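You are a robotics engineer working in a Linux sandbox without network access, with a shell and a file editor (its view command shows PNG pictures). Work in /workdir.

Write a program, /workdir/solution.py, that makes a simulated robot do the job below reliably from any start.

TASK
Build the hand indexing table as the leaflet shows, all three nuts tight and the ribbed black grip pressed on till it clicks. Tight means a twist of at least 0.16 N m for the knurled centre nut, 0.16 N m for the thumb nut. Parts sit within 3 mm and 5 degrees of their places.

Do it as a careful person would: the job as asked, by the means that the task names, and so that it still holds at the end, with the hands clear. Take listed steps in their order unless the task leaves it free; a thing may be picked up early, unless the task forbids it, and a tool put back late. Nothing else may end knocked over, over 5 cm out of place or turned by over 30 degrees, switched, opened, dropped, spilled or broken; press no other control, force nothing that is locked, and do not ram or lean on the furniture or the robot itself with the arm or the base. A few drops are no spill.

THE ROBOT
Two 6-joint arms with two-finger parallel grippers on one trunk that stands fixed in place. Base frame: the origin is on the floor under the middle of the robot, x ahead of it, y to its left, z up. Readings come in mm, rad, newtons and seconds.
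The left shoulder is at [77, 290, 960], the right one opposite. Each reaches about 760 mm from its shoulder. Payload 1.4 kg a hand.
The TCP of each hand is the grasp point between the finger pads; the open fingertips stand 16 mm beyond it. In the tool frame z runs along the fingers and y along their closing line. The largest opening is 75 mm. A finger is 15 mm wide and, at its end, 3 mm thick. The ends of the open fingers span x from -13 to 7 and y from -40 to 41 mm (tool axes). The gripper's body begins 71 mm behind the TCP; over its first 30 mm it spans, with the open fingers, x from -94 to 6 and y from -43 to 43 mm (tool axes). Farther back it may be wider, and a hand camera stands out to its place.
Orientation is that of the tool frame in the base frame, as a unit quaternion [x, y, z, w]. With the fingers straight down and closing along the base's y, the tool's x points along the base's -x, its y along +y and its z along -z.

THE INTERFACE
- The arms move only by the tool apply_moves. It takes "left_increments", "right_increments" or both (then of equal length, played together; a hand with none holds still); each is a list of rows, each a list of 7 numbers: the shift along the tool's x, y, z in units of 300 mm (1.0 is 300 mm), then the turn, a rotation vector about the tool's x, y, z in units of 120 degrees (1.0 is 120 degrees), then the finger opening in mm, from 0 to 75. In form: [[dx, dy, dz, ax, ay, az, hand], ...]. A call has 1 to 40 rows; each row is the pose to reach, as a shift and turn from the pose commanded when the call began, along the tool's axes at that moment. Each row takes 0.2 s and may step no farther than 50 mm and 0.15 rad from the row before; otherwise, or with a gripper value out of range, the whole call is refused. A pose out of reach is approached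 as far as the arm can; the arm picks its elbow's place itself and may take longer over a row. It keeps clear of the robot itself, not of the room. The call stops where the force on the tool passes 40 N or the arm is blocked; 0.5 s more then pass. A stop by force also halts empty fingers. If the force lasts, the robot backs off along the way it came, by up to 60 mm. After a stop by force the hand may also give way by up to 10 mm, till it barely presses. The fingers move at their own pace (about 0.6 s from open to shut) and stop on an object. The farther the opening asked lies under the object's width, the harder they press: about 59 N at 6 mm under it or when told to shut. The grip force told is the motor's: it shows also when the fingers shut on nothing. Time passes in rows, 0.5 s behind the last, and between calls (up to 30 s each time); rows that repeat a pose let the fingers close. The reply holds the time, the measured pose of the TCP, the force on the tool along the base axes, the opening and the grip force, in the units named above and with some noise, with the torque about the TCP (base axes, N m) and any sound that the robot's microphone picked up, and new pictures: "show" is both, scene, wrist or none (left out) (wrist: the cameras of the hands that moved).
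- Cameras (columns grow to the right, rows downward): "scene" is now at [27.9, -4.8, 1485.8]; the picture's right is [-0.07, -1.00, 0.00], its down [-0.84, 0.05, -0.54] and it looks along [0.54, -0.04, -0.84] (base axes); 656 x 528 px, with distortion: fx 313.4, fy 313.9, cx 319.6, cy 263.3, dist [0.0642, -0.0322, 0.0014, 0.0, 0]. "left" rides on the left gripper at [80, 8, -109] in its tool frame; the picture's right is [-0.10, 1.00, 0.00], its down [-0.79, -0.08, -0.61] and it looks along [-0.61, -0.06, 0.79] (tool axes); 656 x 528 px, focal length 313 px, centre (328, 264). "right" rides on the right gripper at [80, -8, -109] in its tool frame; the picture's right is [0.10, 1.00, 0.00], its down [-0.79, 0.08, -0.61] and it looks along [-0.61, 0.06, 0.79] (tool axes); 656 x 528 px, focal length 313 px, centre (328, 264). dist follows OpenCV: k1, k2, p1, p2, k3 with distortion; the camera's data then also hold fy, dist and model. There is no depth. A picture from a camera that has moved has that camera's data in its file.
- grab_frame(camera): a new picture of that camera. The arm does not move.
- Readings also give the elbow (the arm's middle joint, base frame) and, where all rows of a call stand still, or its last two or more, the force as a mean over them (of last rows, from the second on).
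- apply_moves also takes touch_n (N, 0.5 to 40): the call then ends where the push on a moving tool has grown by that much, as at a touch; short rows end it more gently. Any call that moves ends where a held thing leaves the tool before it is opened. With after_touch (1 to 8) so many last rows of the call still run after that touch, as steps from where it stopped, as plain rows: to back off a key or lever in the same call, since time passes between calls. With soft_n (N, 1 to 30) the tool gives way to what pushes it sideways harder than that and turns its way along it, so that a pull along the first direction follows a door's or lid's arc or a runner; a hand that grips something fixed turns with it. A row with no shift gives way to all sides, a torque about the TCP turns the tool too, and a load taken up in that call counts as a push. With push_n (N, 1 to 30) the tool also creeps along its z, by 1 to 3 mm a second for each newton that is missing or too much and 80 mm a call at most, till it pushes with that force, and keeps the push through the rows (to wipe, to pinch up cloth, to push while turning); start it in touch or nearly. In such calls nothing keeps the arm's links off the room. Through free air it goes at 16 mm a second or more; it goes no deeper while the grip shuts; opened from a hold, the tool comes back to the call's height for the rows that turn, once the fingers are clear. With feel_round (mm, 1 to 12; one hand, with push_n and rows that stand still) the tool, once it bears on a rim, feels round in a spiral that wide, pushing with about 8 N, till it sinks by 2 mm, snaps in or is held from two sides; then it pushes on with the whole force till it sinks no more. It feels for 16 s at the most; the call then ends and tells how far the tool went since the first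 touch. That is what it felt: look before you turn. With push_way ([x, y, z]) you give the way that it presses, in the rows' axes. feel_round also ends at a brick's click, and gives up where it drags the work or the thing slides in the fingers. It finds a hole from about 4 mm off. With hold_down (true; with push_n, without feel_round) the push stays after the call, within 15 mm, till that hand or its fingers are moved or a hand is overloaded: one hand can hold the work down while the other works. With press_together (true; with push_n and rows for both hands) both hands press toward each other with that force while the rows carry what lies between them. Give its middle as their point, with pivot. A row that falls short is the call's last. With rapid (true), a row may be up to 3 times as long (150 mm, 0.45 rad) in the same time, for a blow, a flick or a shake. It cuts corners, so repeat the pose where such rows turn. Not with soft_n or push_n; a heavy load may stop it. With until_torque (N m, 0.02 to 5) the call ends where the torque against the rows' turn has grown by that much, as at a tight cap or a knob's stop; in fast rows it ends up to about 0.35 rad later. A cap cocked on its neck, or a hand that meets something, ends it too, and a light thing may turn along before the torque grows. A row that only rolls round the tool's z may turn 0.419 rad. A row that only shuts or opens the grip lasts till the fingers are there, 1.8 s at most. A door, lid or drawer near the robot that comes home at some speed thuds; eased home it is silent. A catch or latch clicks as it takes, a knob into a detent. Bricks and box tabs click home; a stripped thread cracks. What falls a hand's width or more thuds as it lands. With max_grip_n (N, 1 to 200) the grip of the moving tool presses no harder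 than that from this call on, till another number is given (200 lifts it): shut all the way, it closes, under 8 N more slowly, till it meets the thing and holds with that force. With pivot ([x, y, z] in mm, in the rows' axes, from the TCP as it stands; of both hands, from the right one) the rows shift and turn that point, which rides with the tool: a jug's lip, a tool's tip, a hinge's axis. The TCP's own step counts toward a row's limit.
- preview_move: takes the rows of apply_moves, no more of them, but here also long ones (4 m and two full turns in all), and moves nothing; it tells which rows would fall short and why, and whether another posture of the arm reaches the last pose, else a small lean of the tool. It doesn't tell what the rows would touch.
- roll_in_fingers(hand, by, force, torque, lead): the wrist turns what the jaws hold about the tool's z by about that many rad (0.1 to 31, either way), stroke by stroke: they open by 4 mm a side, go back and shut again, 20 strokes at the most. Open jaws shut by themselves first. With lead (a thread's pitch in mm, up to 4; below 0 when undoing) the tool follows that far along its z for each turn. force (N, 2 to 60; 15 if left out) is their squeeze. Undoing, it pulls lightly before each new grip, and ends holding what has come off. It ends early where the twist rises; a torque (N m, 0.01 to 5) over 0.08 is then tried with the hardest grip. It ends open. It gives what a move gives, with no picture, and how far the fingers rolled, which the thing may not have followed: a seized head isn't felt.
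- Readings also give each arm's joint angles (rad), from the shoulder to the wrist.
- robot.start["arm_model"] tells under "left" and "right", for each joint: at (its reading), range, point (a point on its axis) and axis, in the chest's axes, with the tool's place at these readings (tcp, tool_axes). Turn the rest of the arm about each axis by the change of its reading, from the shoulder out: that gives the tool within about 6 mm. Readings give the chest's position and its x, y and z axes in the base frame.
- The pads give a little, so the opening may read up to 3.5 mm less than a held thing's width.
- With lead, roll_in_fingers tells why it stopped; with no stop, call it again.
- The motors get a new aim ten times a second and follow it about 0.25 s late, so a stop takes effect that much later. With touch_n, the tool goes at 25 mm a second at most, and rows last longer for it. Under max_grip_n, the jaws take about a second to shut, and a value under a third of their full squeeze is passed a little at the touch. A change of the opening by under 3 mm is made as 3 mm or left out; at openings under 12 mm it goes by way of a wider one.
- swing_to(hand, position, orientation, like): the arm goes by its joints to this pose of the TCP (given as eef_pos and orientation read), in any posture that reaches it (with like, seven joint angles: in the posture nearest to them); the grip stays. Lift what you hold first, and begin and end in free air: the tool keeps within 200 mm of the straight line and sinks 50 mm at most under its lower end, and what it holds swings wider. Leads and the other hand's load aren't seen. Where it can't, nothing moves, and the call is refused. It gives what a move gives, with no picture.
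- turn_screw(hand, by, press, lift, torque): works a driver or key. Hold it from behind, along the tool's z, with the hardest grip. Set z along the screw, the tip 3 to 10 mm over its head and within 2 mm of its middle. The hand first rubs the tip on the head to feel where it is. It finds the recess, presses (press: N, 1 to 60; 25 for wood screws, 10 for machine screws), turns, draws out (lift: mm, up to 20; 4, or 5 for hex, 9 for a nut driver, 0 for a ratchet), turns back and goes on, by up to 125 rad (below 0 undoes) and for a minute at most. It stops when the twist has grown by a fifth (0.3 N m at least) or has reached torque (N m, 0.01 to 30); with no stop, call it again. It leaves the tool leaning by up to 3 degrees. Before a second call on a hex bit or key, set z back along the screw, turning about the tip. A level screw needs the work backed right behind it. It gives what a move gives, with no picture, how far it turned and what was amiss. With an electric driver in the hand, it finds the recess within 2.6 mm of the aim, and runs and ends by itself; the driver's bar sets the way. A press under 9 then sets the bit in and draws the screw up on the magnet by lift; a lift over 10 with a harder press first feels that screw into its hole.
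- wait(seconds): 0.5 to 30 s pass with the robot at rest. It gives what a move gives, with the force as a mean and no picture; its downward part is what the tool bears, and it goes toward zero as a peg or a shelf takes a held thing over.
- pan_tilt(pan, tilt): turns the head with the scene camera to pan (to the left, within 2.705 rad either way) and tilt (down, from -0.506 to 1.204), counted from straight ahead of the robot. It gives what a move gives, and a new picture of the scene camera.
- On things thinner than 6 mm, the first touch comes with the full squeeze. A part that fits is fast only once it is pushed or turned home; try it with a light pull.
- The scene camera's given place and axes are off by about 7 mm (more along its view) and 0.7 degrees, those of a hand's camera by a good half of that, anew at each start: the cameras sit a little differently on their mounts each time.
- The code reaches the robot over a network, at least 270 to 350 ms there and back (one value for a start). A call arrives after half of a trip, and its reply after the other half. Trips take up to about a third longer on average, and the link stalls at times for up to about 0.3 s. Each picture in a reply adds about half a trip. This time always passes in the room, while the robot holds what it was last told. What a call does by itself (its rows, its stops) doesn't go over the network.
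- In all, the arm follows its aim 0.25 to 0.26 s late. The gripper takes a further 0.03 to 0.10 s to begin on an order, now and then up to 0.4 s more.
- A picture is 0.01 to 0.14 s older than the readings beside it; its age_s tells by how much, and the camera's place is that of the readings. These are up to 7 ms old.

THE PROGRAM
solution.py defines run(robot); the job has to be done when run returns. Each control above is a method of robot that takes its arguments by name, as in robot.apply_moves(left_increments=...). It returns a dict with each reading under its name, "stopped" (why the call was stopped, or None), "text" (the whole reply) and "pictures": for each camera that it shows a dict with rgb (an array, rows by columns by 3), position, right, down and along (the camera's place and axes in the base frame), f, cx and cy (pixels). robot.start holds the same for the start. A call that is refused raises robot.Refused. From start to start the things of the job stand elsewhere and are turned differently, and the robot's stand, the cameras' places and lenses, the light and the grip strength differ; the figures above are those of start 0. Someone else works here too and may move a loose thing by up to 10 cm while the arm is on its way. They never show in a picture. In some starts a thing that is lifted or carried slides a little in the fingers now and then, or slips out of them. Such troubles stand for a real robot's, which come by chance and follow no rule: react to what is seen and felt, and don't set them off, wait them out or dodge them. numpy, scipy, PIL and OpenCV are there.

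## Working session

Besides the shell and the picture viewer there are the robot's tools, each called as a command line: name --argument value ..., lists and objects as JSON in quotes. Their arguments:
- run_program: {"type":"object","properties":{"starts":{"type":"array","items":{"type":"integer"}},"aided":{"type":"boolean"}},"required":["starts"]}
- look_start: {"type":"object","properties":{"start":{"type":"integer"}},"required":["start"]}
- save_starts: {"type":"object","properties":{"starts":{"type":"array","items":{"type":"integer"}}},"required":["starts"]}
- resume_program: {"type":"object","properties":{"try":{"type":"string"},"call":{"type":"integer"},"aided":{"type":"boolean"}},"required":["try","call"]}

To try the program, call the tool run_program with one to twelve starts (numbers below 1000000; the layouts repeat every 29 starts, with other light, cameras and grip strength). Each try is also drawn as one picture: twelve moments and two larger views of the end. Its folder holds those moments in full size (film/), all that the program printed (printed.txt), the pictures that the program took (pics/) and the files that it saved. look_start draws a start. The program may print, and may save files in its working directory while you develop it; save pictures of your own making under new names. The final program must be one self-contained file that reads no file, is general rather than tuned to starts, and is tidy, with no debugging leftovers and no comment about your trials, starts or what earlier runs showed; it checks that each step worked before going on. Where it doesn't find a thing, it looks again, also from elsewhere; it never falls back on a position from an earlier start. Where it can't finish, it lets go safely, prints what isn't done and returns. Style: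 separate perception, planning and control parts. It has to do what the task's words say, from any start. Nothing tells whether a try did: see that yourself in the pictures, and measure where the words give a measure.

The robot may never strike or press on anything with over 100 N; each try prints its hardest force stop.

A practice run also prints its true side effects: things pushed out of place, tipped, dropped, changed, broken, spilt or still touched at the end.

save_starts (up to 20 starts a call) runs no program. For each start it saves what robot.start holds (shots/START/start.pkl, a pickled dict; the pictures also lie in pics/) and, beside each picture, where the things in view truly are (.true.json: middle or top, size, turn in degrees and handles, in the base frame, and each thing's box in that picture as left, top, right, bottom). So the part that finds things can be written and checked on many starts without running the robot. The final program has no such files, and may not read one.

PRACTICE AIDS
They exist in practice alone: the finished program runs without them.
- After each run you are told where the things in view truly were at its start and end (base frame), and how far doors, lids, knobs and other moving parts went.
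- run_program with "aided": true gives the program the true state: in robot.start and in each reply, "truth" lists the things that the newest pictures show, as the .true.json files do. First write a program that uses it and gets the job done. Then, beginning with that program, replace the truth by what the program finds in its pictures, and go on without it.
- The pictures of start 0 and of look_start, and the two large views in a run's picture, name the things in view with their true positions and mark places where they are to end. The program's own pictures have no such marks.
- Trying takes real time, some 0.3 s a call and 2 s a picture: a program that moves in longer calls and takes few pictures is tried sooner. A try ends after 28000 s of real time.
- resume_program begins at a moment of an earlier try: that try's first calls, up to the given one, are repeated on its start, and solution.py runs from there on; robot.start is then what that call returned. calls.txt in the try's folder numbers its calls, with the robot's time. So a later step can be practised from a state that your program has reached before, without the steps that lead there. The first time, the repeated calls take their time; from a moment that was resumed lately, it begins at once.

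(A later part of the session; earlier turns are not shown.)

```bash
cd /workdir; grep -E "OFF|presented|stopped|NO" runs/017_start3/log.txt | cut -c1-190
```

```text
[103] presented pos [-0.63  0.1  19.04] tilt [ 0.19 -0.3   0.12] F [-0.5, 0.1, -0.8] w 22.0
[107] OFF (0, 0) [-0.6  0.5 12.4] [ 0.7 -0.5  0.5] held [0.3 0.2 0.2]
[116] OFF (1.5, 0) [ 2.5  1.3 16. ] [ 3.1  1.  12.8] [ 3.2  1.1 12.6] [ 3.9  0.3 13. ] [ 2.5  0.3 12.4] held [-2.8 -0.6 12.9]
[122] OFF (-1.5, 0) [-1.8  0.1 15.2] [-2.5  2.3 12.5] [-1.   0.1  0.1] held [ 0.2 -0.1  1.6]
[131] OFF (0, 1.5) [-1.2  0.8 13.2] [ 0.7  3.5 15.8] [-0.4  0.6 13.5] [ 0.7  3.8 15.9] [-1.   1.6 13.2] held [ 0.5 -0.2  5.8]
[140] OFF (0, -1.5) [-0.1 -2.  16.6] [ 2.5 -1.8 15.3] [ 2.  -0.5 12.5] [ 1.5 -0.3 12.6] [ 2.5  0.3 12.7] held [-2.1 -0.2 13.1]
[149] OFF (2.5, 1) [ 3.4  0.3 13.1] [ 3.5  0.6 12.8] [ 3.6  0.2 12.8] [ 3.9  0.4 12.9] [ 3.7  0.7 12.9] held [-4.1 -0.4 13. ]
[155] OFF (-2, -2) [-1.7 -1.8 15.9] [-0.6 -0.2 12.7] [-1.1  0.4  1.9] held [0.5 0.3 1.9]
[164] OFF (1.5, -1.5) [ 2.7 -0.5 13.4] [ 2.8 -0.1 13. ] [ 2.7  0.2 12.6] [ 4.3 -0.6 13.1] [ 2.7  0.7 12.9] held [-3.1  0.1 13.1]
```

```bash
cd /workdir; ls; ls src runs; wc -l src/*.py; cat mk.sh; cat src/a_geometry.py src/b_models.py
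```

```text
__pycache__
a.txt
b.txt
base.pkl
base2.pkl
built.py
cal1.py
cal2.py
cal3.py
cal4.py
cal5.py
cal6.py
cal7.py
cal8.py
crop.py
dbg.py
dev.py
exp1.py
explib.py
fitdev.py
fr.py
hand.pkl
kin.py
layouts.pkl
m.png
mk.sh
mo.py
pics
runs
shots
shp.py
solution.py
src
start0
t1.py
t2.py
t3.py
t4.py
t5.py
t6.py
t7.py
t8.py
util.py
v.py
x1.py
x2.py
x3.py
x4.py
runs:
003_start17
004_start17
005_start17
006_start0
006_start1
006_start10
006_start11
006_start2
006_start3
006_start4
006_start5
006_start6
006_start7
006_start8
006_start9
007_start17
008_start17
009_start17
010_start17
011_start17
012_start17
013_start17
014_start1
014_start14
014_start28
014_start3
015_start28
015_start3
016_start3
017_start3

src:
a_geometry.py
b_models.py
c_vision.py
d_parts.py
e_arm_model.py
f_world.py
g_planning.py
h_control.py
i_skills.py
  193 src/a_geometry.py
  149 src/b_models.py
  249 src/c_vision.py
   70 src/d_parts.py
  128 src/e_arm_model.py
  183 src/f_world.py
  126 src/g_planning.py
  148 src/h_control.py
  156 src/i_skills.py
 1402 total
#!/bin/bash
cd /workdir; cat src/*.py dbg.py $1 > solution.py; python3 -m py_compile solution.py && echo built
from collections import namedtuple
from dataclasses import dataclass, field
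from functools import cached_property, lru_cache

import cv2
import numpy as np
from scipy.spatial import ConvexHull
from scipy.spatial.transform import Rotation

DEG = np.pi / 180
X, Y, Z = np.eye(3)


# ======================================================================================
# Geometry: poses are 4 x 4 matrices in mm; a twist is [shift, rotation vector]
# ======================================================================================

def unit(v):
    return v / np.maximum(np.linalg.norm(v, axis=-1, keepdims=True), 1e-12)


def rot(vector):
    vector = np.asarray(vector, float)
    return Rotation.from_rotvec(vector.reshape(-1, 3)).as_matrix().reshape(vector.shape + (3,))


def rotvec(R):
    return Rotation.from_matrix(R).as_rotvec()


def pose(p=(0, 0, 0), R=None):
    T = np.eye(4)
    T[:3, 3] = p
    if R is not None:
        T[:3, :3] = R
    return T


def flat(x, y, z, yaw=0.0):
    return pose((x, y, z), rot(Z * yaw))


def inv(T):
    return pose(-T[:3, :3].T @ T[:3, 3], T[:3, :3].T)


def carry(T, points):
    return np.asarray(points, float) @ T[:3, :3].T + T[:3, 3]


def shifted(T, by):
    return pose(by) @ T


def from_twist(twist):
    return pose(twist[:3], rot(twist[3:]))


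def to_twist(T):
    return np.r_[T[:3, 3], rotvec(T[:3, :3])]


def heading(T):
    return np.arctan2(T[1, 0], T[0, 0])


def wrap(angle, period=2 * np.pi):
    return (angle + period / 2) % period - period / 2


def spin(axis, angle, point=(0, 0, 0)):
    """The motion that turns about an axis through a point; angle may be an array."""
    R = rot(np.multiply.outer(angle, axis))
    T = np.tile(np.eye(4), R.shape[:-2] + (1, 1))
    T[..., :3, :3], T[..., :3, 3] = R, point - R @ np.asarray(point, float)
    return T


def angle_about(axis, a, b):
    """The turn about an axis that brings direction a nearest to b; all may be arrays."""
    return np.arctan2((axis * np.cross(a, b)).sum(-1), (a * b).sum(-1) - (axis * a).sum(-1) * (axis * b).sum(-1))


def apart(A, B):
    """The distance and the angle between two poses."""
    twist = to_twist(inv(A) @ B)
    return np.linalg.norm(twist[:3]), np.linalg.norm(twist[3:])


class Solid:
    """A convex body given by its corners, with its faces and points along its edges."""

    def __init__(self, corners, colour, sharp=25 * DEG, spacing=1.2):
        self.corners, self.colour = np.asarray(corners, float), colour
        hull = ConvexHull(self.corners)
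        self.planes = np.unique(hull.equations.round(5), axis=0)
        rows = []
        for face, (triangle, neighbours) in enumerate(zip(hull.simplices, hull.neighbors)):
            for k, other in enumerate(neighbours):
                n1, n2 = hull.equations[face, :3], hull.equations[other, :3]
                if other < face or n1 @ n2 > 0.99999:
                    continue
                a, b = self.corners[np.delete(triangle, k)]
                count = max(1, round(np.linalg.norm(b - a) / spacing))
                for s in (np.arange(count) + 0.5) / count:
                    rows.append(np.r_[a + s * (b - a), unit(b - a), n1, n2, n1 @ n2 < np.cos(sharp)])
        self.edges = np.array(rows)


def ring(radius, count=None):
    count = count or int(np.clip(4 * round(radius * 0.7), 16, 64))
    angles = (np.arange(count) + 0.5) * 2 * np.pi / count
    return radius / np.cos(np.pi / count) ** 0.8 * np.c_[np.cos(angles), np.sin(angles)]


def box(xs, ys, zs, colour):
    return Solid([(x, y, z) for x in xs for y in ys for z in zs], colour)


def rod(radius, span, colour, at=(0, 0), axis=2):
    """A cylinder along a coordinate axis; at gives its other two coordinates."""
    return Solid(np.vstack([np.insert(ring(radius) + at, axis, end, axis=1) for end in span]), colour)


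def hole(radius, centre, normal):
    """The rim of a round opening, as edge points."""
    normal = np.asarray(normal, float)
    u = unit(np.cross(normal, X if abs(normal[0]) < 0.9 else Y))
    spokes = unit(ring(radius, int(max(16, 5 * radius))) @ np.array([u, np.cross(normal, u)]))
    normals = np.tile(normal, (len(spokes), 1))
    return np.c_[centre + radius * spokes, np.cross(normal, spokes), normals, normals, np.ones(len(spokes))]


def line(a, b, normal, spacing=1.2):
    """A straight edge drawn on a face, as edge points."""
    a, b = np.asarray(a, float), np.asarray(b, float)
    count = max(1, round(np.linalg.norm(b - a) / spacing))
    return np.array([np.r_[a + s * (b - a), unit(b - a), normal, normal, 1] for s in (np.arange(count) + 0.5) / count])


class Shape:
    """A rigid thing made of convex solids; marks are further edges, plain solids show none."""

    def __init__(self, solids, marks=(), plain=()):
        self.solids = list(solids) + list(plain)
        self.planes = np.vstack([s.planes for s in self.solids])
        self.starts = np.cumsum([0] + [len(s.planes) for s in self.solids[:-1]])
        self.corners = np.vstack([s.corners for s in self.solids])
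        self.colours = np.array([s.colour for s in self.solids])
        edges = np.vstack([s.edges for s in solids] + list(marks) + [np.zeros((0, 13))])
        p, n1, n2 = edges[:, :3], edges[:, 6:9], edges[:, 9:12]
        a, b, c = (self.distance(p + 0.05 * d) < 0 for d in (n1 - n2, n2 - n1, n1 + n2))
        seam = (edges[:, 12] > 0) & (np.abs((n1 * n2).sum(1)) < 0.9) & (a.astype(int) + b + c != 0)
        seam &= ~(c & (a != b))
        self.edges = edges[~seam & (self.distance(p) > -0.15)]

    @cached_property
    def probes(self):
        """Points all over the shape's edges, about 3 mm apart."""
        points = np.vstack([self.corners] + [s.edges[:, :3] for s in self.solids])
        return points[np.unique((points / 3).round(), axis=0, return_index=True)[1]]

    @cached_property
    def bounds(self):
        return self.corners.min(0), self.corners.max(0)

    def distance(self, points):
        """About how far points lie outside the shape; negative inside."""
        heights = points @ self.planes[:, :3].T + self.planes[:, 3]
        return np.maximum.reduceat(heights, self.starts, axis=1).min(1)

    def cast(self, origin, rays):
        """For each ray the multiple of it at which it enters the shape, and the solid hit."""
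        slope = (rays @ self.planes[:, :3].T).astype(np.float32)
        slope[slope == 0] = 1e-9
        t = -(self.planes[:, :3] @ origin + self.planes[:, 3]).astype(np.float32) / slope
        enter = np.maximum.reduceat(np.where(slope < 0, t, -np.inf), self.starts, axis=1)
        leave = np.minimum.reduceat(np.where(slope > 0, t, np.inf), self.starts, axis=1)
        enter = np.where((enter < leave) & (enter > 0), enter, np.inf)
        return enter.min(1), enter.argmin(1)


def gap(a, place_a, b, place_b, enough=15.0):
    """About how far two shapes are apart, up to enough; negative where they overlap."""
    result = enough
    for shape, other, T in ((a, b, inv(place_a) @ place_b), (b, a, inv(place_b) @ place_a)):
        (low, high), hull = shape.bounds, carry(T, other.corners)
        if (hull.min(0) > high + enough).any() or (hull.max(0) < low - enough).any():
            return enough
        points = carry(T, other.probes)
        points = points[((points > low - result) & (points < high + result)).all(1)]
        result = shape.distance(points).min(initial=result)
    return result


# ======================================================================================
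# Models: each part's axes are those it has in the finished table. The table's own frame
# has its origin on the bench under the spindle, x away from the robot and z up.
# ======================================================================================

BENCH = 740.0
WORM_X, WORM_Z, PEDESTAL_Y, PIN_SPACING = -43.6, 36.6, 44.0, 17.0


def lathe(profile, colour, at=(0, 0), axis=2, sharp=25 * DEG):
    """A convex turned body from (radius, place along the axis) pairs."""
    count = len(ring(profile[0][0]))
    return Solid(np.vstack([np.insert(ring(r, count) + at, axis, h, axis=1) for r, h in profile]), colour, sharp)


def base_shape():
    def outline(inset, z):
        return [(x + (10 - inset) * np.cos(a), y + (10 - inset) * np.sin(a), z)
                for k, (x, y) in enumerate([(46, 50), (-70, 50), (-70, -50), (46, -50)])
                for a in (90 * k + np.arange(0, 91, 15)) * DEG]

    solids = [Solid(outline(0, 0) + outline(0, 12.5) + outline(1.5, 14), "grey"),
              rod(7.9, (14, 84.5), "light"), rod(3.9, (84.5, 93), "light")]
    for s in (1, -1):
        across = (s * PEDESTAL_Y - 6.9, s * PEDESTAL_Y + 6.9)
        solids += [lathe([(4.75, 14), (4.75, 14.5), (2.8, 16.3)], "dark", at, sharp=55 * DEG)
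                   for at in ((43, s * 47), (-69, s * 18))]
        solids += [box((WORM_X + t * 10.4, WORM_X + t * 23.9), across, (14, 36.6), "grey") for t in (1, -1)]
        solids += [box((WORM_X - 10.4, WORM_X + 10.4), across, (14, 23.3), "grey"),
                   rod(2.85, (36.6, 45.8), "light", (WORM_X + PIN_SPACING, s * PEDESTAL_Y)),
                   rod(2.9, (36.6, 58.1), "light", (WORM_X - PIN_SPACING, s * PEDESTAL_Y))]
    return Shape(solids)


def bearing_shape():
    return Shape([rod(23.8, (12.2, 17), "steel"), rod(23.8, (0, 4.8), "steel")],
                 [hole(8.1, 17 * Z, Z), hole(8.1, 0 * Z, -Z)], [rod(21.3, (4.8, 12.2), "dark")])


def wheel_shape():
    return Shape([rod(33.6, (0, 11.8), "brass"), rod(17.8, (11.8, 30), "brass")], [hole(8.1, 30 * Z, Z)])


def plate_shape():
    marks = [hole(8.0, 26 * Z, Z)]
    for k in range(4):
        slot = carry(flat(0, 0, 11.5, k * np.pi / 2), [(45, 3.4, 0), (24, 3.4, 0), (24, -3.4, 0), (45, -3.4, 0)])
        marks += [line(a, b, Z) for a, b in zip(slot, slot[1:])]
    return Shape([rod(47.2, (0, 11.5), "steel"), rod(17.4, (11.5, 26), "steel")], marks)


def nut_shape(radius, bore, colour):
    return Shape([rod(radius, (3, 14), colour)], [hole(bore, 14 * Z, Z)], [rod(radius - 3, (0, 3), colour)])


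def arch(radius, centre, side, up):
    """The half of a hole's rim that lies up (1) or down (-1) from its centre, on a face towards side * y."""
    rim = hole(radius, np.array(centre), side * Y)
    rim[:, 9:12] = -up * Z
    return rim[(rim[:, 2] - centre[2]) * up > 0]


def shell_shape():
    solids, marks = [], []
    for s in (1, -1):
        solids += [box((s * 6, s * 10.2), (-7.5, 7.5), (3.2, 16), "brass")]
        solids += [box((s * 6, s * 13.05), (t * 7.5, t * 11.25), (0, 16), "brass") for t in (1, -1)]
        marks += [arch(6, (0, s * 11.25, 16), s, -1), line((-6, s * 11.25, 0), (6, s * 11.25, 0), s * Y)]
    return Shape(solids, marks, [box((-6, 6), (-11.25, 11.25), (3.2, 10), "brass")])


def clamp_shape():
    legs = [box((s * 6, s * 23.95), (-6.8, 6.8), (0, 6), "red") for s in (1, -1)]
    holes = [hole(3.15, np.array([s * PIN_SPACING, 0, z]), n) for s in (1, -1) for z, n in ((14.7, Z), (0, -Z))]
    shape = Shape([box((-23.95, 23.95), (-6.8, 6.8), (6, 14.7), "red")] + legs, holes)
    notch = (np.abs(shape.edges[:, 0]) < 6.1) & (np.abs(shape.edges[:, 2] - 3.1) < 3)
    shape.edges = np.vstack([shape.edges[~notch]] + [arch(6, (0, s * 6.8, 0), s, 1) for s in (1, -1)])
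    return shape


def worm_solids():
    return [rod(r, span, "steel", axis=1) for r, span in
            ((5.9, (-60.5, 55.8)), (4.6, (-75.1, -60.5)), (10.6, (-17.8, 17.8)), (8.8, (-31.6, -27.1)),
             (8.8, (27.1, 31.6)))]


def cradle_solids():
    posts = [box((s * 6.5, s * 15.9), (t * 39.9, t * 47.9), (-16.3, 2.4), "light") for s in (1, -1) for t in (1, -1)]
    return [box((-20, 20), (-56, 56), (-16.7, -16.3), "light")] + posts


def grip_solids():
    return [lathe([(20, 11), (20, -8.6), (18.4, -10.2)], "dark", axis=1)]


def grip_marks():
    return [hole(4.4, 11 * Y, Y), hole(12.5, -10.2 * Y, -Y)]


def stand_solids():
    rails = [box((s * 13.6, s * 18.7), (-17.8, 17.8), (-20.6, -16.1), "light") for s in (1, -1)]
    return [box((-26, 26), (-20, 20), (-21, -20.6), "light")] + rails


def leaflet_shape():
    side = [(0, 0), (193, 0), (134, 265)]
    return Shape([Solid([(x, y, z) for x, z in side for y in (-210, 210)], "light", spacing=6)])


@lru_cache(maxsize=None)
def finger_shape(opening):
    """The two fingers at a whole number of millimetres apart, in the tool's frame."""
    # z, x at the camera's side, x at the back, y inside, y outside
    sections = [(15.5, 6, -6.5, 0, 2.8), (-5, 6, -24, 0.3, 6.5), (-11, 6, -30, 0.5, 7.6), (-50, 7, -78, 2.5, 24),
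                (-64, 7, -94, 3, 25.5)]
    return Shape([], plain=[
        Solid([(x, s * (y + opening / 2), c[0]) for c in pair for x in c[1:3] for y in c[3:]], "dark", spacing=3)
        for s in (1, -1) for pair in zip(sections, sections[1:])])


def wrist_shape():
    """The gripper's body, the wrist behind it, and the camera on its stalk."""
    boxes = [((-94, 9), (-46, 46), (-101, -61)), ((-84, -4), (-42, 42), (-215, -101)),
             ((-4, 80), (-14, 14), (-140, -108)), ((66, 106), (-28, 28), (-142, -100))]
    return Shape([], plain=[Solid([(x, y, z) for x in xs for y in ys for z in zs], "dark", spacing=4)
                            for xs, ys, zs in boxes])


@lru_cache(maxsize=None)
def hand_marks(opening):
    """The edges of the hand that its own camera sees."""
    lines = [([(5.44, -0.69, 15), (6.33, 2.36, 15), (5.84, 7.48, -11.3), (6.3, 23.6, -51.2)], X),
             ([(5.44, -0.69, 15), (8.86, 2.55, -50)], X),
             ([(-5.89, -0.08, 15), (-23.57, 0.31, -5), (-39.59, 1.63, -22)], -Y)]
    marks = [hole(1.08, np.array([2.13, y, -80.0]), -Z) for y in (-19.94, 0, 19.94)] * 3
    for flip in ([1, 1, 1], [1, -1, 1]):
        for points, normal in lines:
            points = (points + Y * opening / 2) * flip
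            marks += [line(a, b, normal * flip) for a, b in zip(points, points[1:])]
    return Shape([], marks, [box((-84, -4), (-42, 42), (-215, -150), "dark")])


BASE, LEAFLET, WRIST = base_shape(), leaflet_shape(), wrist_shape()
PALM = Shape([], plain=WRIST.solids[:2])
LEAFLET_FOOT = Shape([Solid([(x, y, z) for x, z in ((0, 0), (25, 0), (25, 50)) for y in (-210, 210)], "light")])
PLATFORM = Shape([], plain=[Solid([(x, y, z) for x in (-100, 165) for y in (-420, 420) for z in (700, 915)], "dark",
                                  spacing=8)])
```

```bash
cd /workdir; cat src/c_vision.py src/d_parts.py
```

```text
# ======================================================================================
# Perception I: one picture. Colours tell roughly where a thing is, edges tell exactly.
# A "body" is a pair of a shape and its pose; here poses are in the camera's frame.
# ======================================================================================

COLOURS = ["bench", "light", "steel", "grey", "dark", "red", "brass", "orange"]
Fit = namedtuple("Fit", "T cov support count")


def ramp(value, low, high):
    return np.clip((value - low) / (high - low), 0, 1)


def root(cov):
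    values, vectors = np.linalg.eigh(cov)
    return vectors * np.sqrt(np.maximum(values, 1e-12))


class View:
    """A picture without distortion; T is the pose of its camera."""

    def __init__(self, picture):
        self.rgb, self.f = picture["rgb"], picture["f"]
        self.centre = np.array([picture["cx"], picture["cy"]]) - 0.5
        if picture.get("dist") is not None:
            given, ideal = (np.array([[self.f, 0, self.centre[0]], [0, fy, self.centre[1]], [0, 0, 1]])
                            for fy in (picture.get("fy", self.f), self.f))
            self.rgb = cv2.undistort(self.rgb, given, np.asarray(picture["dist"], float), None, ideal)
        axes = np.c_[picture["right"], picture["down"], picture["along"]]
        self.T = pose(picture["position"], Rotation.from_matrix(axes).as_matrix())
        self.size = np.array(self.rgb.shape[1::-1])
        self.image = cv2.GaussianBlur(np.sqrt(self.rgb.astype(np.float32) / 255 + 0.02), (0, 0), 0.6)

    def project(self, points):
        return points[..., :2] / np.maximum(points[..., 2:], 1) * self.f + self.centre

    def rays(self, pixels):
        return np.concatenate([(pixels - self.centre) / self.f, np.ones(pixels.shape[:-1] + (1,))], -1)

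    def shows(self, pixels, border=3):
        return ((pixels > border) & (pixels < self.size - 1 - border)).all(-1)

    @staticmethod
    def sample(image, pixels):
        pixels = pixels.astype(np.float32)
        return cv2.remap(image, pixels[..., 0], pixels[..., 1], cv2.INTER_LINEAR, borderMode=cv2.BORDER_REPLICATE)

    @cached_property
    def colours(self):
        """How well each pixel suits each of COLOURS, judged against the green bench near it."""
        r, g, b = cv2.split(np.log(cv2.GaussianBlur(self.rgb.astype(np.float32), (0, 0), 0.6) + 8))
        tones = np.dstack([r - g, b - g, g])
        lit = g > min(np.log(50), np.median(g))
        green = lit & (r - g < np.percentile((r - g)[lit], 2) + 0.09)
        sums = cv2.GaussianBlur(np.dstack([tones, np.ones_like(g)]) * green[..., None], (0, 0), 25)
        bench = (sums[..., :3] + 0.02 * np.median(tones[green], axis=0)) / (sums[..., 3:] + 0.02)
        redness, blueness, brightness = cv2.split((tones - bench).astype(np.float32))
        red = ramp(redness + 0.6 * blueness, 0.33, 0.48)
        warm = ramp(-blueness, 0.1, 0.25) * (1 - red)
        orange = ramp(redness - 0.75 + 0.58 * np.exp(1.4 * blueness), -0.04, 0.04)
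        clipped = ramp(r, np.log(240), np.log(255))
        black = ramp(-brightness, 0.55, 0.85) * (1 - red)
        neutral = ramp(redness, 0.06, 0.15) * (1 - warm) * (1 - red)
        light = neutral * ramp(brightness, -0.3, -0.05)
        dark = np.maximum(neutral * ramp(-brightness, 0.1, 0.35), black)
        glint = neutral * ramp(brightness, 0.15, 0.4)
        other = np.maximum.reduce([ramp(redness, 0.06, 0.15), warm, black])
        return np.dstack([1 - other, light, np.maximum(light, 0.4 * other * (1 - warm) * (1 - red)),
                          neutral * (0.5 + 0.5 * ramp(blueness, 0.08, 0.18)), dark, red,
                          np.maximum(warm * (1 - 0.5 * orange), 0.5 * glint), warm * (0.5 + 0.5 * np.maximum(orange, 0.8 * clipped))])

    @cached_property
    def edge_directions(self):
        """The picture's gradient directions, as doubled angles so that both polarities count."""
        image = cv2.GaussianBlur(self.image, (0, 0), 1.0)
        gx, gy = cv2.Sobel(image, -1, 1, 0) / 8, cv2.Sobel(image, -1, 0, 1) / 8
        xx, xy, yy = (gx * gx).sum(2), (gx * gy).sum(2), (gy * gy).sum(2)
        return cv2.GaussianBlur(np.dstack([xx - yy, 2 * xy]) / (xx + yy + 0.02 ** 2)[..., None], (0, 0), 1.2)

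    def cover(self, bodies, grow=2):
        """The pixels that the bodies take up."""
        mask = np.zeros(self.rgb.shape[:2], np.uint8)
        for shape, T in bodies:
            for solid in shape.solids:
                points = carry(T, solid.corners)
                if points[:, 2].max() > 20:
                    points[:, 2] = np.maximum(points[:, 2], 5)
                    cv2.fillConvexPoly(mask, cv2.convexHull(self.project(points).round().astype(np.int32)), 1)
        return cv2.dilate(mask, np.ones((2 * grow + 1,) * 2, np.uint8)) > 0


def template(view, shape, T):
    """Points on a body with the colour each should show, and points of the bench round it."""
    outline = view.project(carry(T, shape.corners))
    step = max(0.7, np.sqrt(cv2.contourArea(cv2.convexHull(outline.astype(np.float32))) / 130),
               np.sqrt(np.prod(np.ptp(outline, axis=0)) / 1200))
    blur = round(1.6 / step)
    low, high = outline.min(0) - (blur + 2.5) * step, outline.max(0) + (blur + 3) * step
    pixels = np.stack(np.meshgrid(*(np.arange(a, b, step) for a, b in zip(low, high))), -1)
    rays, back = view.rays(pixels).reshape(-1, 3), inv(T)
    depth, solid = shape.cast(back[:3, 3], rays @ back[:3, :3].T)
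    inside = np.isfinite(depth)
    away = cv2.distanceTransform((~inside).reshape(pixels.shape[:2]).astype(np.uint8), cv2.DIST_L2, 3).ravel()
    keep = inside | ((away > blur + 0.5) & (away < blur + 2.5))
    colour = np.where(inside, np.array([COLOURS.index(c) for c in shape.colours])[solid], 0)
    return (rays * np.where(inside, depth, T[2, 3])[:, None])[keep], colour[keep]


def likeness(view, points, colour, hidden):
    """How well a template, laid at each of several places, suits the picture: 0 to 1."""
    pixels = view.project(points)
    u, v = np.moveaxis(np.clip(pixels.round(), 0, view.size - 1).astype(int), -1, 0)
    seen = view.shows(pixels) & ~hidden[v, u]
    suits = view.colours[v, u, colour] * seen
    body, bench = colour > 0, colour == 0
    share = seen[..., body].sum(-1) / max(1, body.sum())
    within = suits[..., body].sum(-1) / (seen[..., body].sum(-1) + 1)
    around = (suits[..., bench].sum(-1) + 3) / (seen[..., bench].sum(-1) + 5)
    return within * around * ramp(share, 0.1, 0.7) * (0.8 + 0.2 * share)


def search(view, shape, rest, turns, low, high, hidden, count=4):
    """The best (likeness, pose in the room) of a shape that lies as in rest, within a rectangle."""
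    corners = carry(rest, shape.corners)
    extent, middle = np.ptp(corners, axis=0), (corners.min(0) + corners.max(0)) / 2
    step = np.clip(extent[:2].min() / 7, 2.5, 8)
    yaws = np.linspace(*turns, 1 + int(np.ptp(turns) * extent[:2].max() / (3 * step)))
    places = np.mgrid[low[0]:high[0]:step, low[1]:high[1]:step, 0:1].reshape(3, -1).T
    camera = inv(view.T)
    centres = carry(camera, places + middle * Z)
    pixels = view.project(centres)
    ahead = view.shows(pixels) & (centres[:, 2] > extent.max() / 2 + 30)
    places, pixels = places[ahead], pixels[ahead].astype(int)
    hint = view.colours[..., COLOURS.index(shape.colours[0])] * ~hidden
    places = places[cv2.blur(hint, (7, 7))[pixels[:, 1], pixels[:, 0]] > 0.2]
    scores, best_yaws = np.zeros(len(places)), np.zeros(len(places))
    cells = (places[:, :2] // 80) @ [1, 1000]
    for cell in np.unique(cells):
        group = np.flatnonzero(cells == cell)
        centre = places[group].mean(0)
        shifts = (places[group] - centre) @ camera[:3, :3].T
        for yaw in yaws:
            points, colour = template(view, shape, camera @ flat(*centre, yaw) @ pose(-middle * [1, 1, 0]) @ rest)
            score = likeness(view, points + shifts[:, None], colour, hidden)
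            best_yaws[group] = np.where(score > scores[group], yaw, best_yaws[group])
            scores[group] = np.maximum(score, scores[group])
            if score.max() < 0.1:
                break
    found = []
    while len(found) < count and scores.max(initial=0) > 0.15:
        k = scores.argmax()
        found.append((scores[k], flat(*places[k], best_yaws[k]) @ pose(-middle * [1, 1, 0]) @ rest))
        scores[np.linalg.norm(places - places[k], axis=1) < 0.6 * extent[:2].max()] = 0
    return found


def edge_normals(view, T, edges):
    along = unit(view.project(carry(T, edges[:, :3] + 0.05 * edges[:, 3:6])) - view.project(carry(T, edges[:, :3])))
    return np.c_[-along[:, 1], along[:, 0]]


def visible_edges(view, shape, T, others=()):
    """A body's creases and outlines that neither it nor the other bodies hide."""
    eye, edges = inv(T)[:3, 3], shape.edges
    a, b = ((edges[:, k:k + 3] * (eye - edges[:, :3])).sum(1) > 0 for k in (6, 9))
    edges = edges[(a != b) | (a & (edges[:, 12] > 0))]
    points = carry(T, edges[:, :3])
    keep = (points[:, 2] > 20) & view.shows(view.project(points))
    edges, points = edges[keep], points[keep]
    keep = shape.cast(eye, edges[:, :3] - eye)[0] > 1 - 1 / points[:, 2]
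    edges, points = edges[keep], points[keep]
    pixels, normals, depth = view.project(points), edge_normals(view, T, edges), points[:, 2:]
    keep = np.ones(len(edges), bool)
    for other, place in others:
        back = inv(place)
        for side in (-2, 2):
            rays = (view.rays(pixels + side * normals) * depth) @ back[:3, :3].T
            keep &= other.cast(back[:3, 3], rays)[0] > 1 - 1.5 / depth[:, 0]
    return edges[keep]


def edge_candidates(view, pixels, normals, reach):
    """Offsets and strengths of the four clearest picture edges across each model edge."""
    steps, along = np.arange(-reach - 1, reach + 1.01, 0.5), np.c_[normals[:, 1], -normals[:, 0]]
    at = pixels[:, None] + steps[:, None] * normals[:, None]
    a, b, c = (view.sample(view.image, at + k * along[:, None]) for k in (-1.2, 0, 1.2))
    mean = (a + b + c) / 3
    slope = np.linalg.norm(mean[:, 2:] - mean[:, :-2], axis=2)
    sideways = np.linalg.norm(a - c, axis=2)[:, 2:-2] / 2.4
    left, peak, right = slope[:, :-2], slope[:, 1:-1], slope[:, 2:]
    strength = (peak > left) * (peak >= right) * peak ** 4
    strength /= (peak ** 2 + 0.03 ** 2) * (peak ** 2 + 4 * sideways ** 2 + 1e-9)
    offset = steps[2:-2] + 0.25 * (left - right) / np.minimum(left - 2 * peak + right, -1e-6)
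    best = np.argsort(-strength, axis=1)[:, :4]
    strength = np.take_along_axis(strength, best, 1)
    return np.where(strength > 0, np.take_along_axis(offset, best, 1), 0), strength


def edge_motion(view, T, edges, normals):
    """Pixels that each edge moves across itself for a twist of the body."""
    points = carry(T, edges[:, :3])
    gain = (np.c_[normals, -(normals * points[:, :2]).sum(1) / points[:, 2]] * view.f / points[:, 2:]) @ T[:3, :3]
    return np.c_[gain, np.cross(edges[:, :3], gain)]


def slide(view, shape, T, cov, others, reach):
    """The pose moved to where its edges, slid over the picture by up to reach pixels, lie best."""
    edges = visible_edges(view, shape, T, others)
    if len(edges) < 8:
        return T
    edges = edges[::max(1, len(edges) // 250)]
    n, spread = edge_normals(view, T, edges), root(cov)
    shifts = np.mgrid[-reach:reach + 1:1.5, -reach:reach + 1:1.5].reshape(2, -1).T
    found = view.sample(view.edge_directions, view.project(carry(T, edges[:, :3]))[:, None] + shifts)
    agreement = found[..., 0] * (n[:, :1] ** 2 - n[:, 1:] ** 2) + found[..., 1] * 2 * n[:, :1] * n[:, 1:]
    J, weight = edge_motion(view, T, edges, n) @ spread, 10 / len(edges)
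    wanted = n @ shifts[agreement.mean(0).argmax()]
    return T @ from_twist(spread @ np.linalg.solve(np.eye(6) + weight * J.T @ J, weight * J.T @ wanted))


def fit_edges(view, shape, guess, cov, others=(), reaches=(8, 4, 2.5), start=None):
    """The likeliest pose of a body, given a guess with the covariance of its twist."""
    spread = root(cov)
    u = np.zeros(6) if start is None else np.linalg.solve(spread, to_twist(inv(guess) @ start))
    for reach in reaches:
        T = guess @ from_twist(spread @ u)
        edges = visible_edges(view, shape, T, others)
        if len(edges) < 12:
            return Fit(guess, cov, 0.0, 0)
        normals = edge_normals(view, T, edges)
        offset, strength = edge_candidates(view, view.project(carry(T, edges[:, :3])), normals, reach)
        J, change = edge_motion(view, T, edges, normals) @ spread, np.zeros(6)
        for sigma in np.geomspace(reach / 2, max(0.45, reach / 8), 10):
            weight = strength * np.exp(-0.5 * ((offset - (J @ change)[:, None]) / sigma) ** 2)
            weight /= (weight.sum(1, keepdims=True) + 0.25) * sigma ** 2 * (1 + len(edges) / 150)
            information = np.eye(6) + (J.T * weight.sum(1)) @ J
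            change = np.linalg.solve(information, J.T @ (weight * offset).sum(1) - u)
        u = u + change
    support = (strength * np.exp(-0.5 * ((offset - (J @ change)[:, None]) / 0.6) ** 2)).max(1).mean()
    return Fit(guess @ from_twist(spread @ u), spread @ np.linalg.solve(information, spread.T), support, len(edges))


def locate(view, shape, guess, cov, others=(), reach=12):
    """fit_edges from the guess itself and from the best slide of it; the better of the two."""
    starts = (None, slide(view, shape, guess, cov, others, reach))
    return max((fit_edges(view, shape, guess, cov, others, (6, 3.5, 2.5), start) for start in starts),
               key=lambda fit: fit.support)


# ======================================================================================
# Models: the kinds of part, how they may lie, how they may be held and where they go
# ======================================================================================

Grasp = namedtuple("Grasp", "T width cost")  # T is the tool's pose in the part's frame
LEANS = np.arange(-20, 51, 5)


def pinches(at, width, yaw=0, leans=LEANS, cost=0.0):
    """Grasps from above with the fingers' lowest point over at; with yaw 0 they close along y."""
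    grasps = []
    for lean in leans:
        R = rot(-Y * lean * DEG) @ np.diag([-1.0, 1, -1])
        tip = np.array([2, 0, 6.2 * np.sign(lean)]) * np.sin(lean * DEG)
        T = flat(*at, yaw * DEG) @ pose(tip - 15.5 * R[:, 2], R)
        grasps.append(Grasp(T, width, cost + (lean / 25) ** 2))
    return grasps


def turns(axis, degrees):
    return spin(axis, np.arange(0, 360, degrees) * DEG)


@dataclass(eq=False)
class Kind:
    name: str
    shape: Shape
    weight: float  # N
    seats: list  # places in the table's frame
    grasps: list
    same: np.ndarray  # the turns after which it can be held in the same way
    alike: np.ndarray = None  # the turns after which it may be fitted just as well
    entry: float = 0.0  # how far from its seat it first meets the table
    way: np.ndarray = field(default_factory=lambda: -Z)  # the direction in which it goes on
    rests: list = field(default_factory=lambda: [np.eye(4)])  # how it may lie on the bench, the usual way first
    yaws: tuple = (0, 0)  # the range of headings that look different
    holder: tuple = None  # the holder's shape, both shapes together, and the part's height in it

    def __post_init__(self):
        self.alike = self.same if self.alike is None else self.alike


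def both_sides(x, z):
    return [pose((x, s * PEDESTAL_Y, z)) for s in (1, -1)]


BEARING = Kind("thrust bearing", bearing_shape(), 1.6, [pose(14 * Z)], pinches((0, 0, 4), 47), turns(Z, 10), entry=79)
WHEEL = Kind("worm wheel", wheel_shape(), 4.2, [pose(31 * Z)], pinches((0, 0, 15.5), 35), turns(Z, 10), entry=62)
SHELL = Kind("half shell", shell_shape(), 0.3, both_sides(WORM_X, 20.7), pinches((0, 0, 3), 22.5), turns(Z, 180),
             entry=16, yaws=(0, np.pi))
WORM = Kind("worm shaft", Shape(worm_solids()), 1.9, [pose((WORM_X, 0, WORM_Z))],
            [g for yaw in (90, -90) for g in pinches((0, -68, -7), 9.5, yaw, np.arange(-20, 41, 10))],
            turns(Y, 7.5), entry=8, rests=[pose(10.3 * Z)], yaws=(-np.pi, np.pi),
            holder=(Shape(cradle_solids()), Shape(worm_solids() + cradle_solids()), 20))
CLAMP = Kind("saddle clamp", clamp_shape(), 0.2, both_sides(WORM_X, 36.6),
             pinches((0, 0, 3), 48, 90) + pinches((-15, 0, 4), 14, cost=1) + pinches((15, 0, 4), 14, cost=1),
             turns(Z, 180), entry=21.5, yaws=(0, np.pi))
THUMB_NUT = Kind("thumb nut", nut_shape(12.3, 3.45, "dark"), 0.2, both_sides(WORM_X - PIN_SPACING, 52.3),
                 pinches((0, 0, 3.5), 24), turns(Z, 10), entry=5.8)
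GRIP = Kind("hand grip", Shape(grip_solids(), grip_marks()), 0.3, [pose((WORM_X, -72, WORM_Z))],
            [g for yaw in (90, -90) for g in pinches((0, -1, -8), 40, yaw, np.arange(-20, 41, 10))],
            turns(Y, 7.5), entry=14, way=Y, rests=[pose(20 * Z)], yaws=(-np.pi, np.pi),
            holder=(Shape(stand_solids()), Shape(grip_solids() + stand_solids(), grip_marks()), 24))
PLATE = Kind("face plate", plate_shape(), 2.5, [pose(61 * Z)], pinches((0, 0, 14), 34.5), turns(Z, 10), turns(Z, 90),
             entry=32, yaws=(0, np.pi / 2))
CENTRE_NUT = Kind("centre nut", nut_shape(15.8, 4.45, "orange"), 0.3, [pose(87 * Z)], pinches((0, 0, 3.5), 31),
                  turns(Z, 10), entry=6)
STEPS = [BEARING, WHEEL, SHELL, WORM, CLAMP, THUMB_NUT, GRIP, PLATE, CENTRE_NUT]
```

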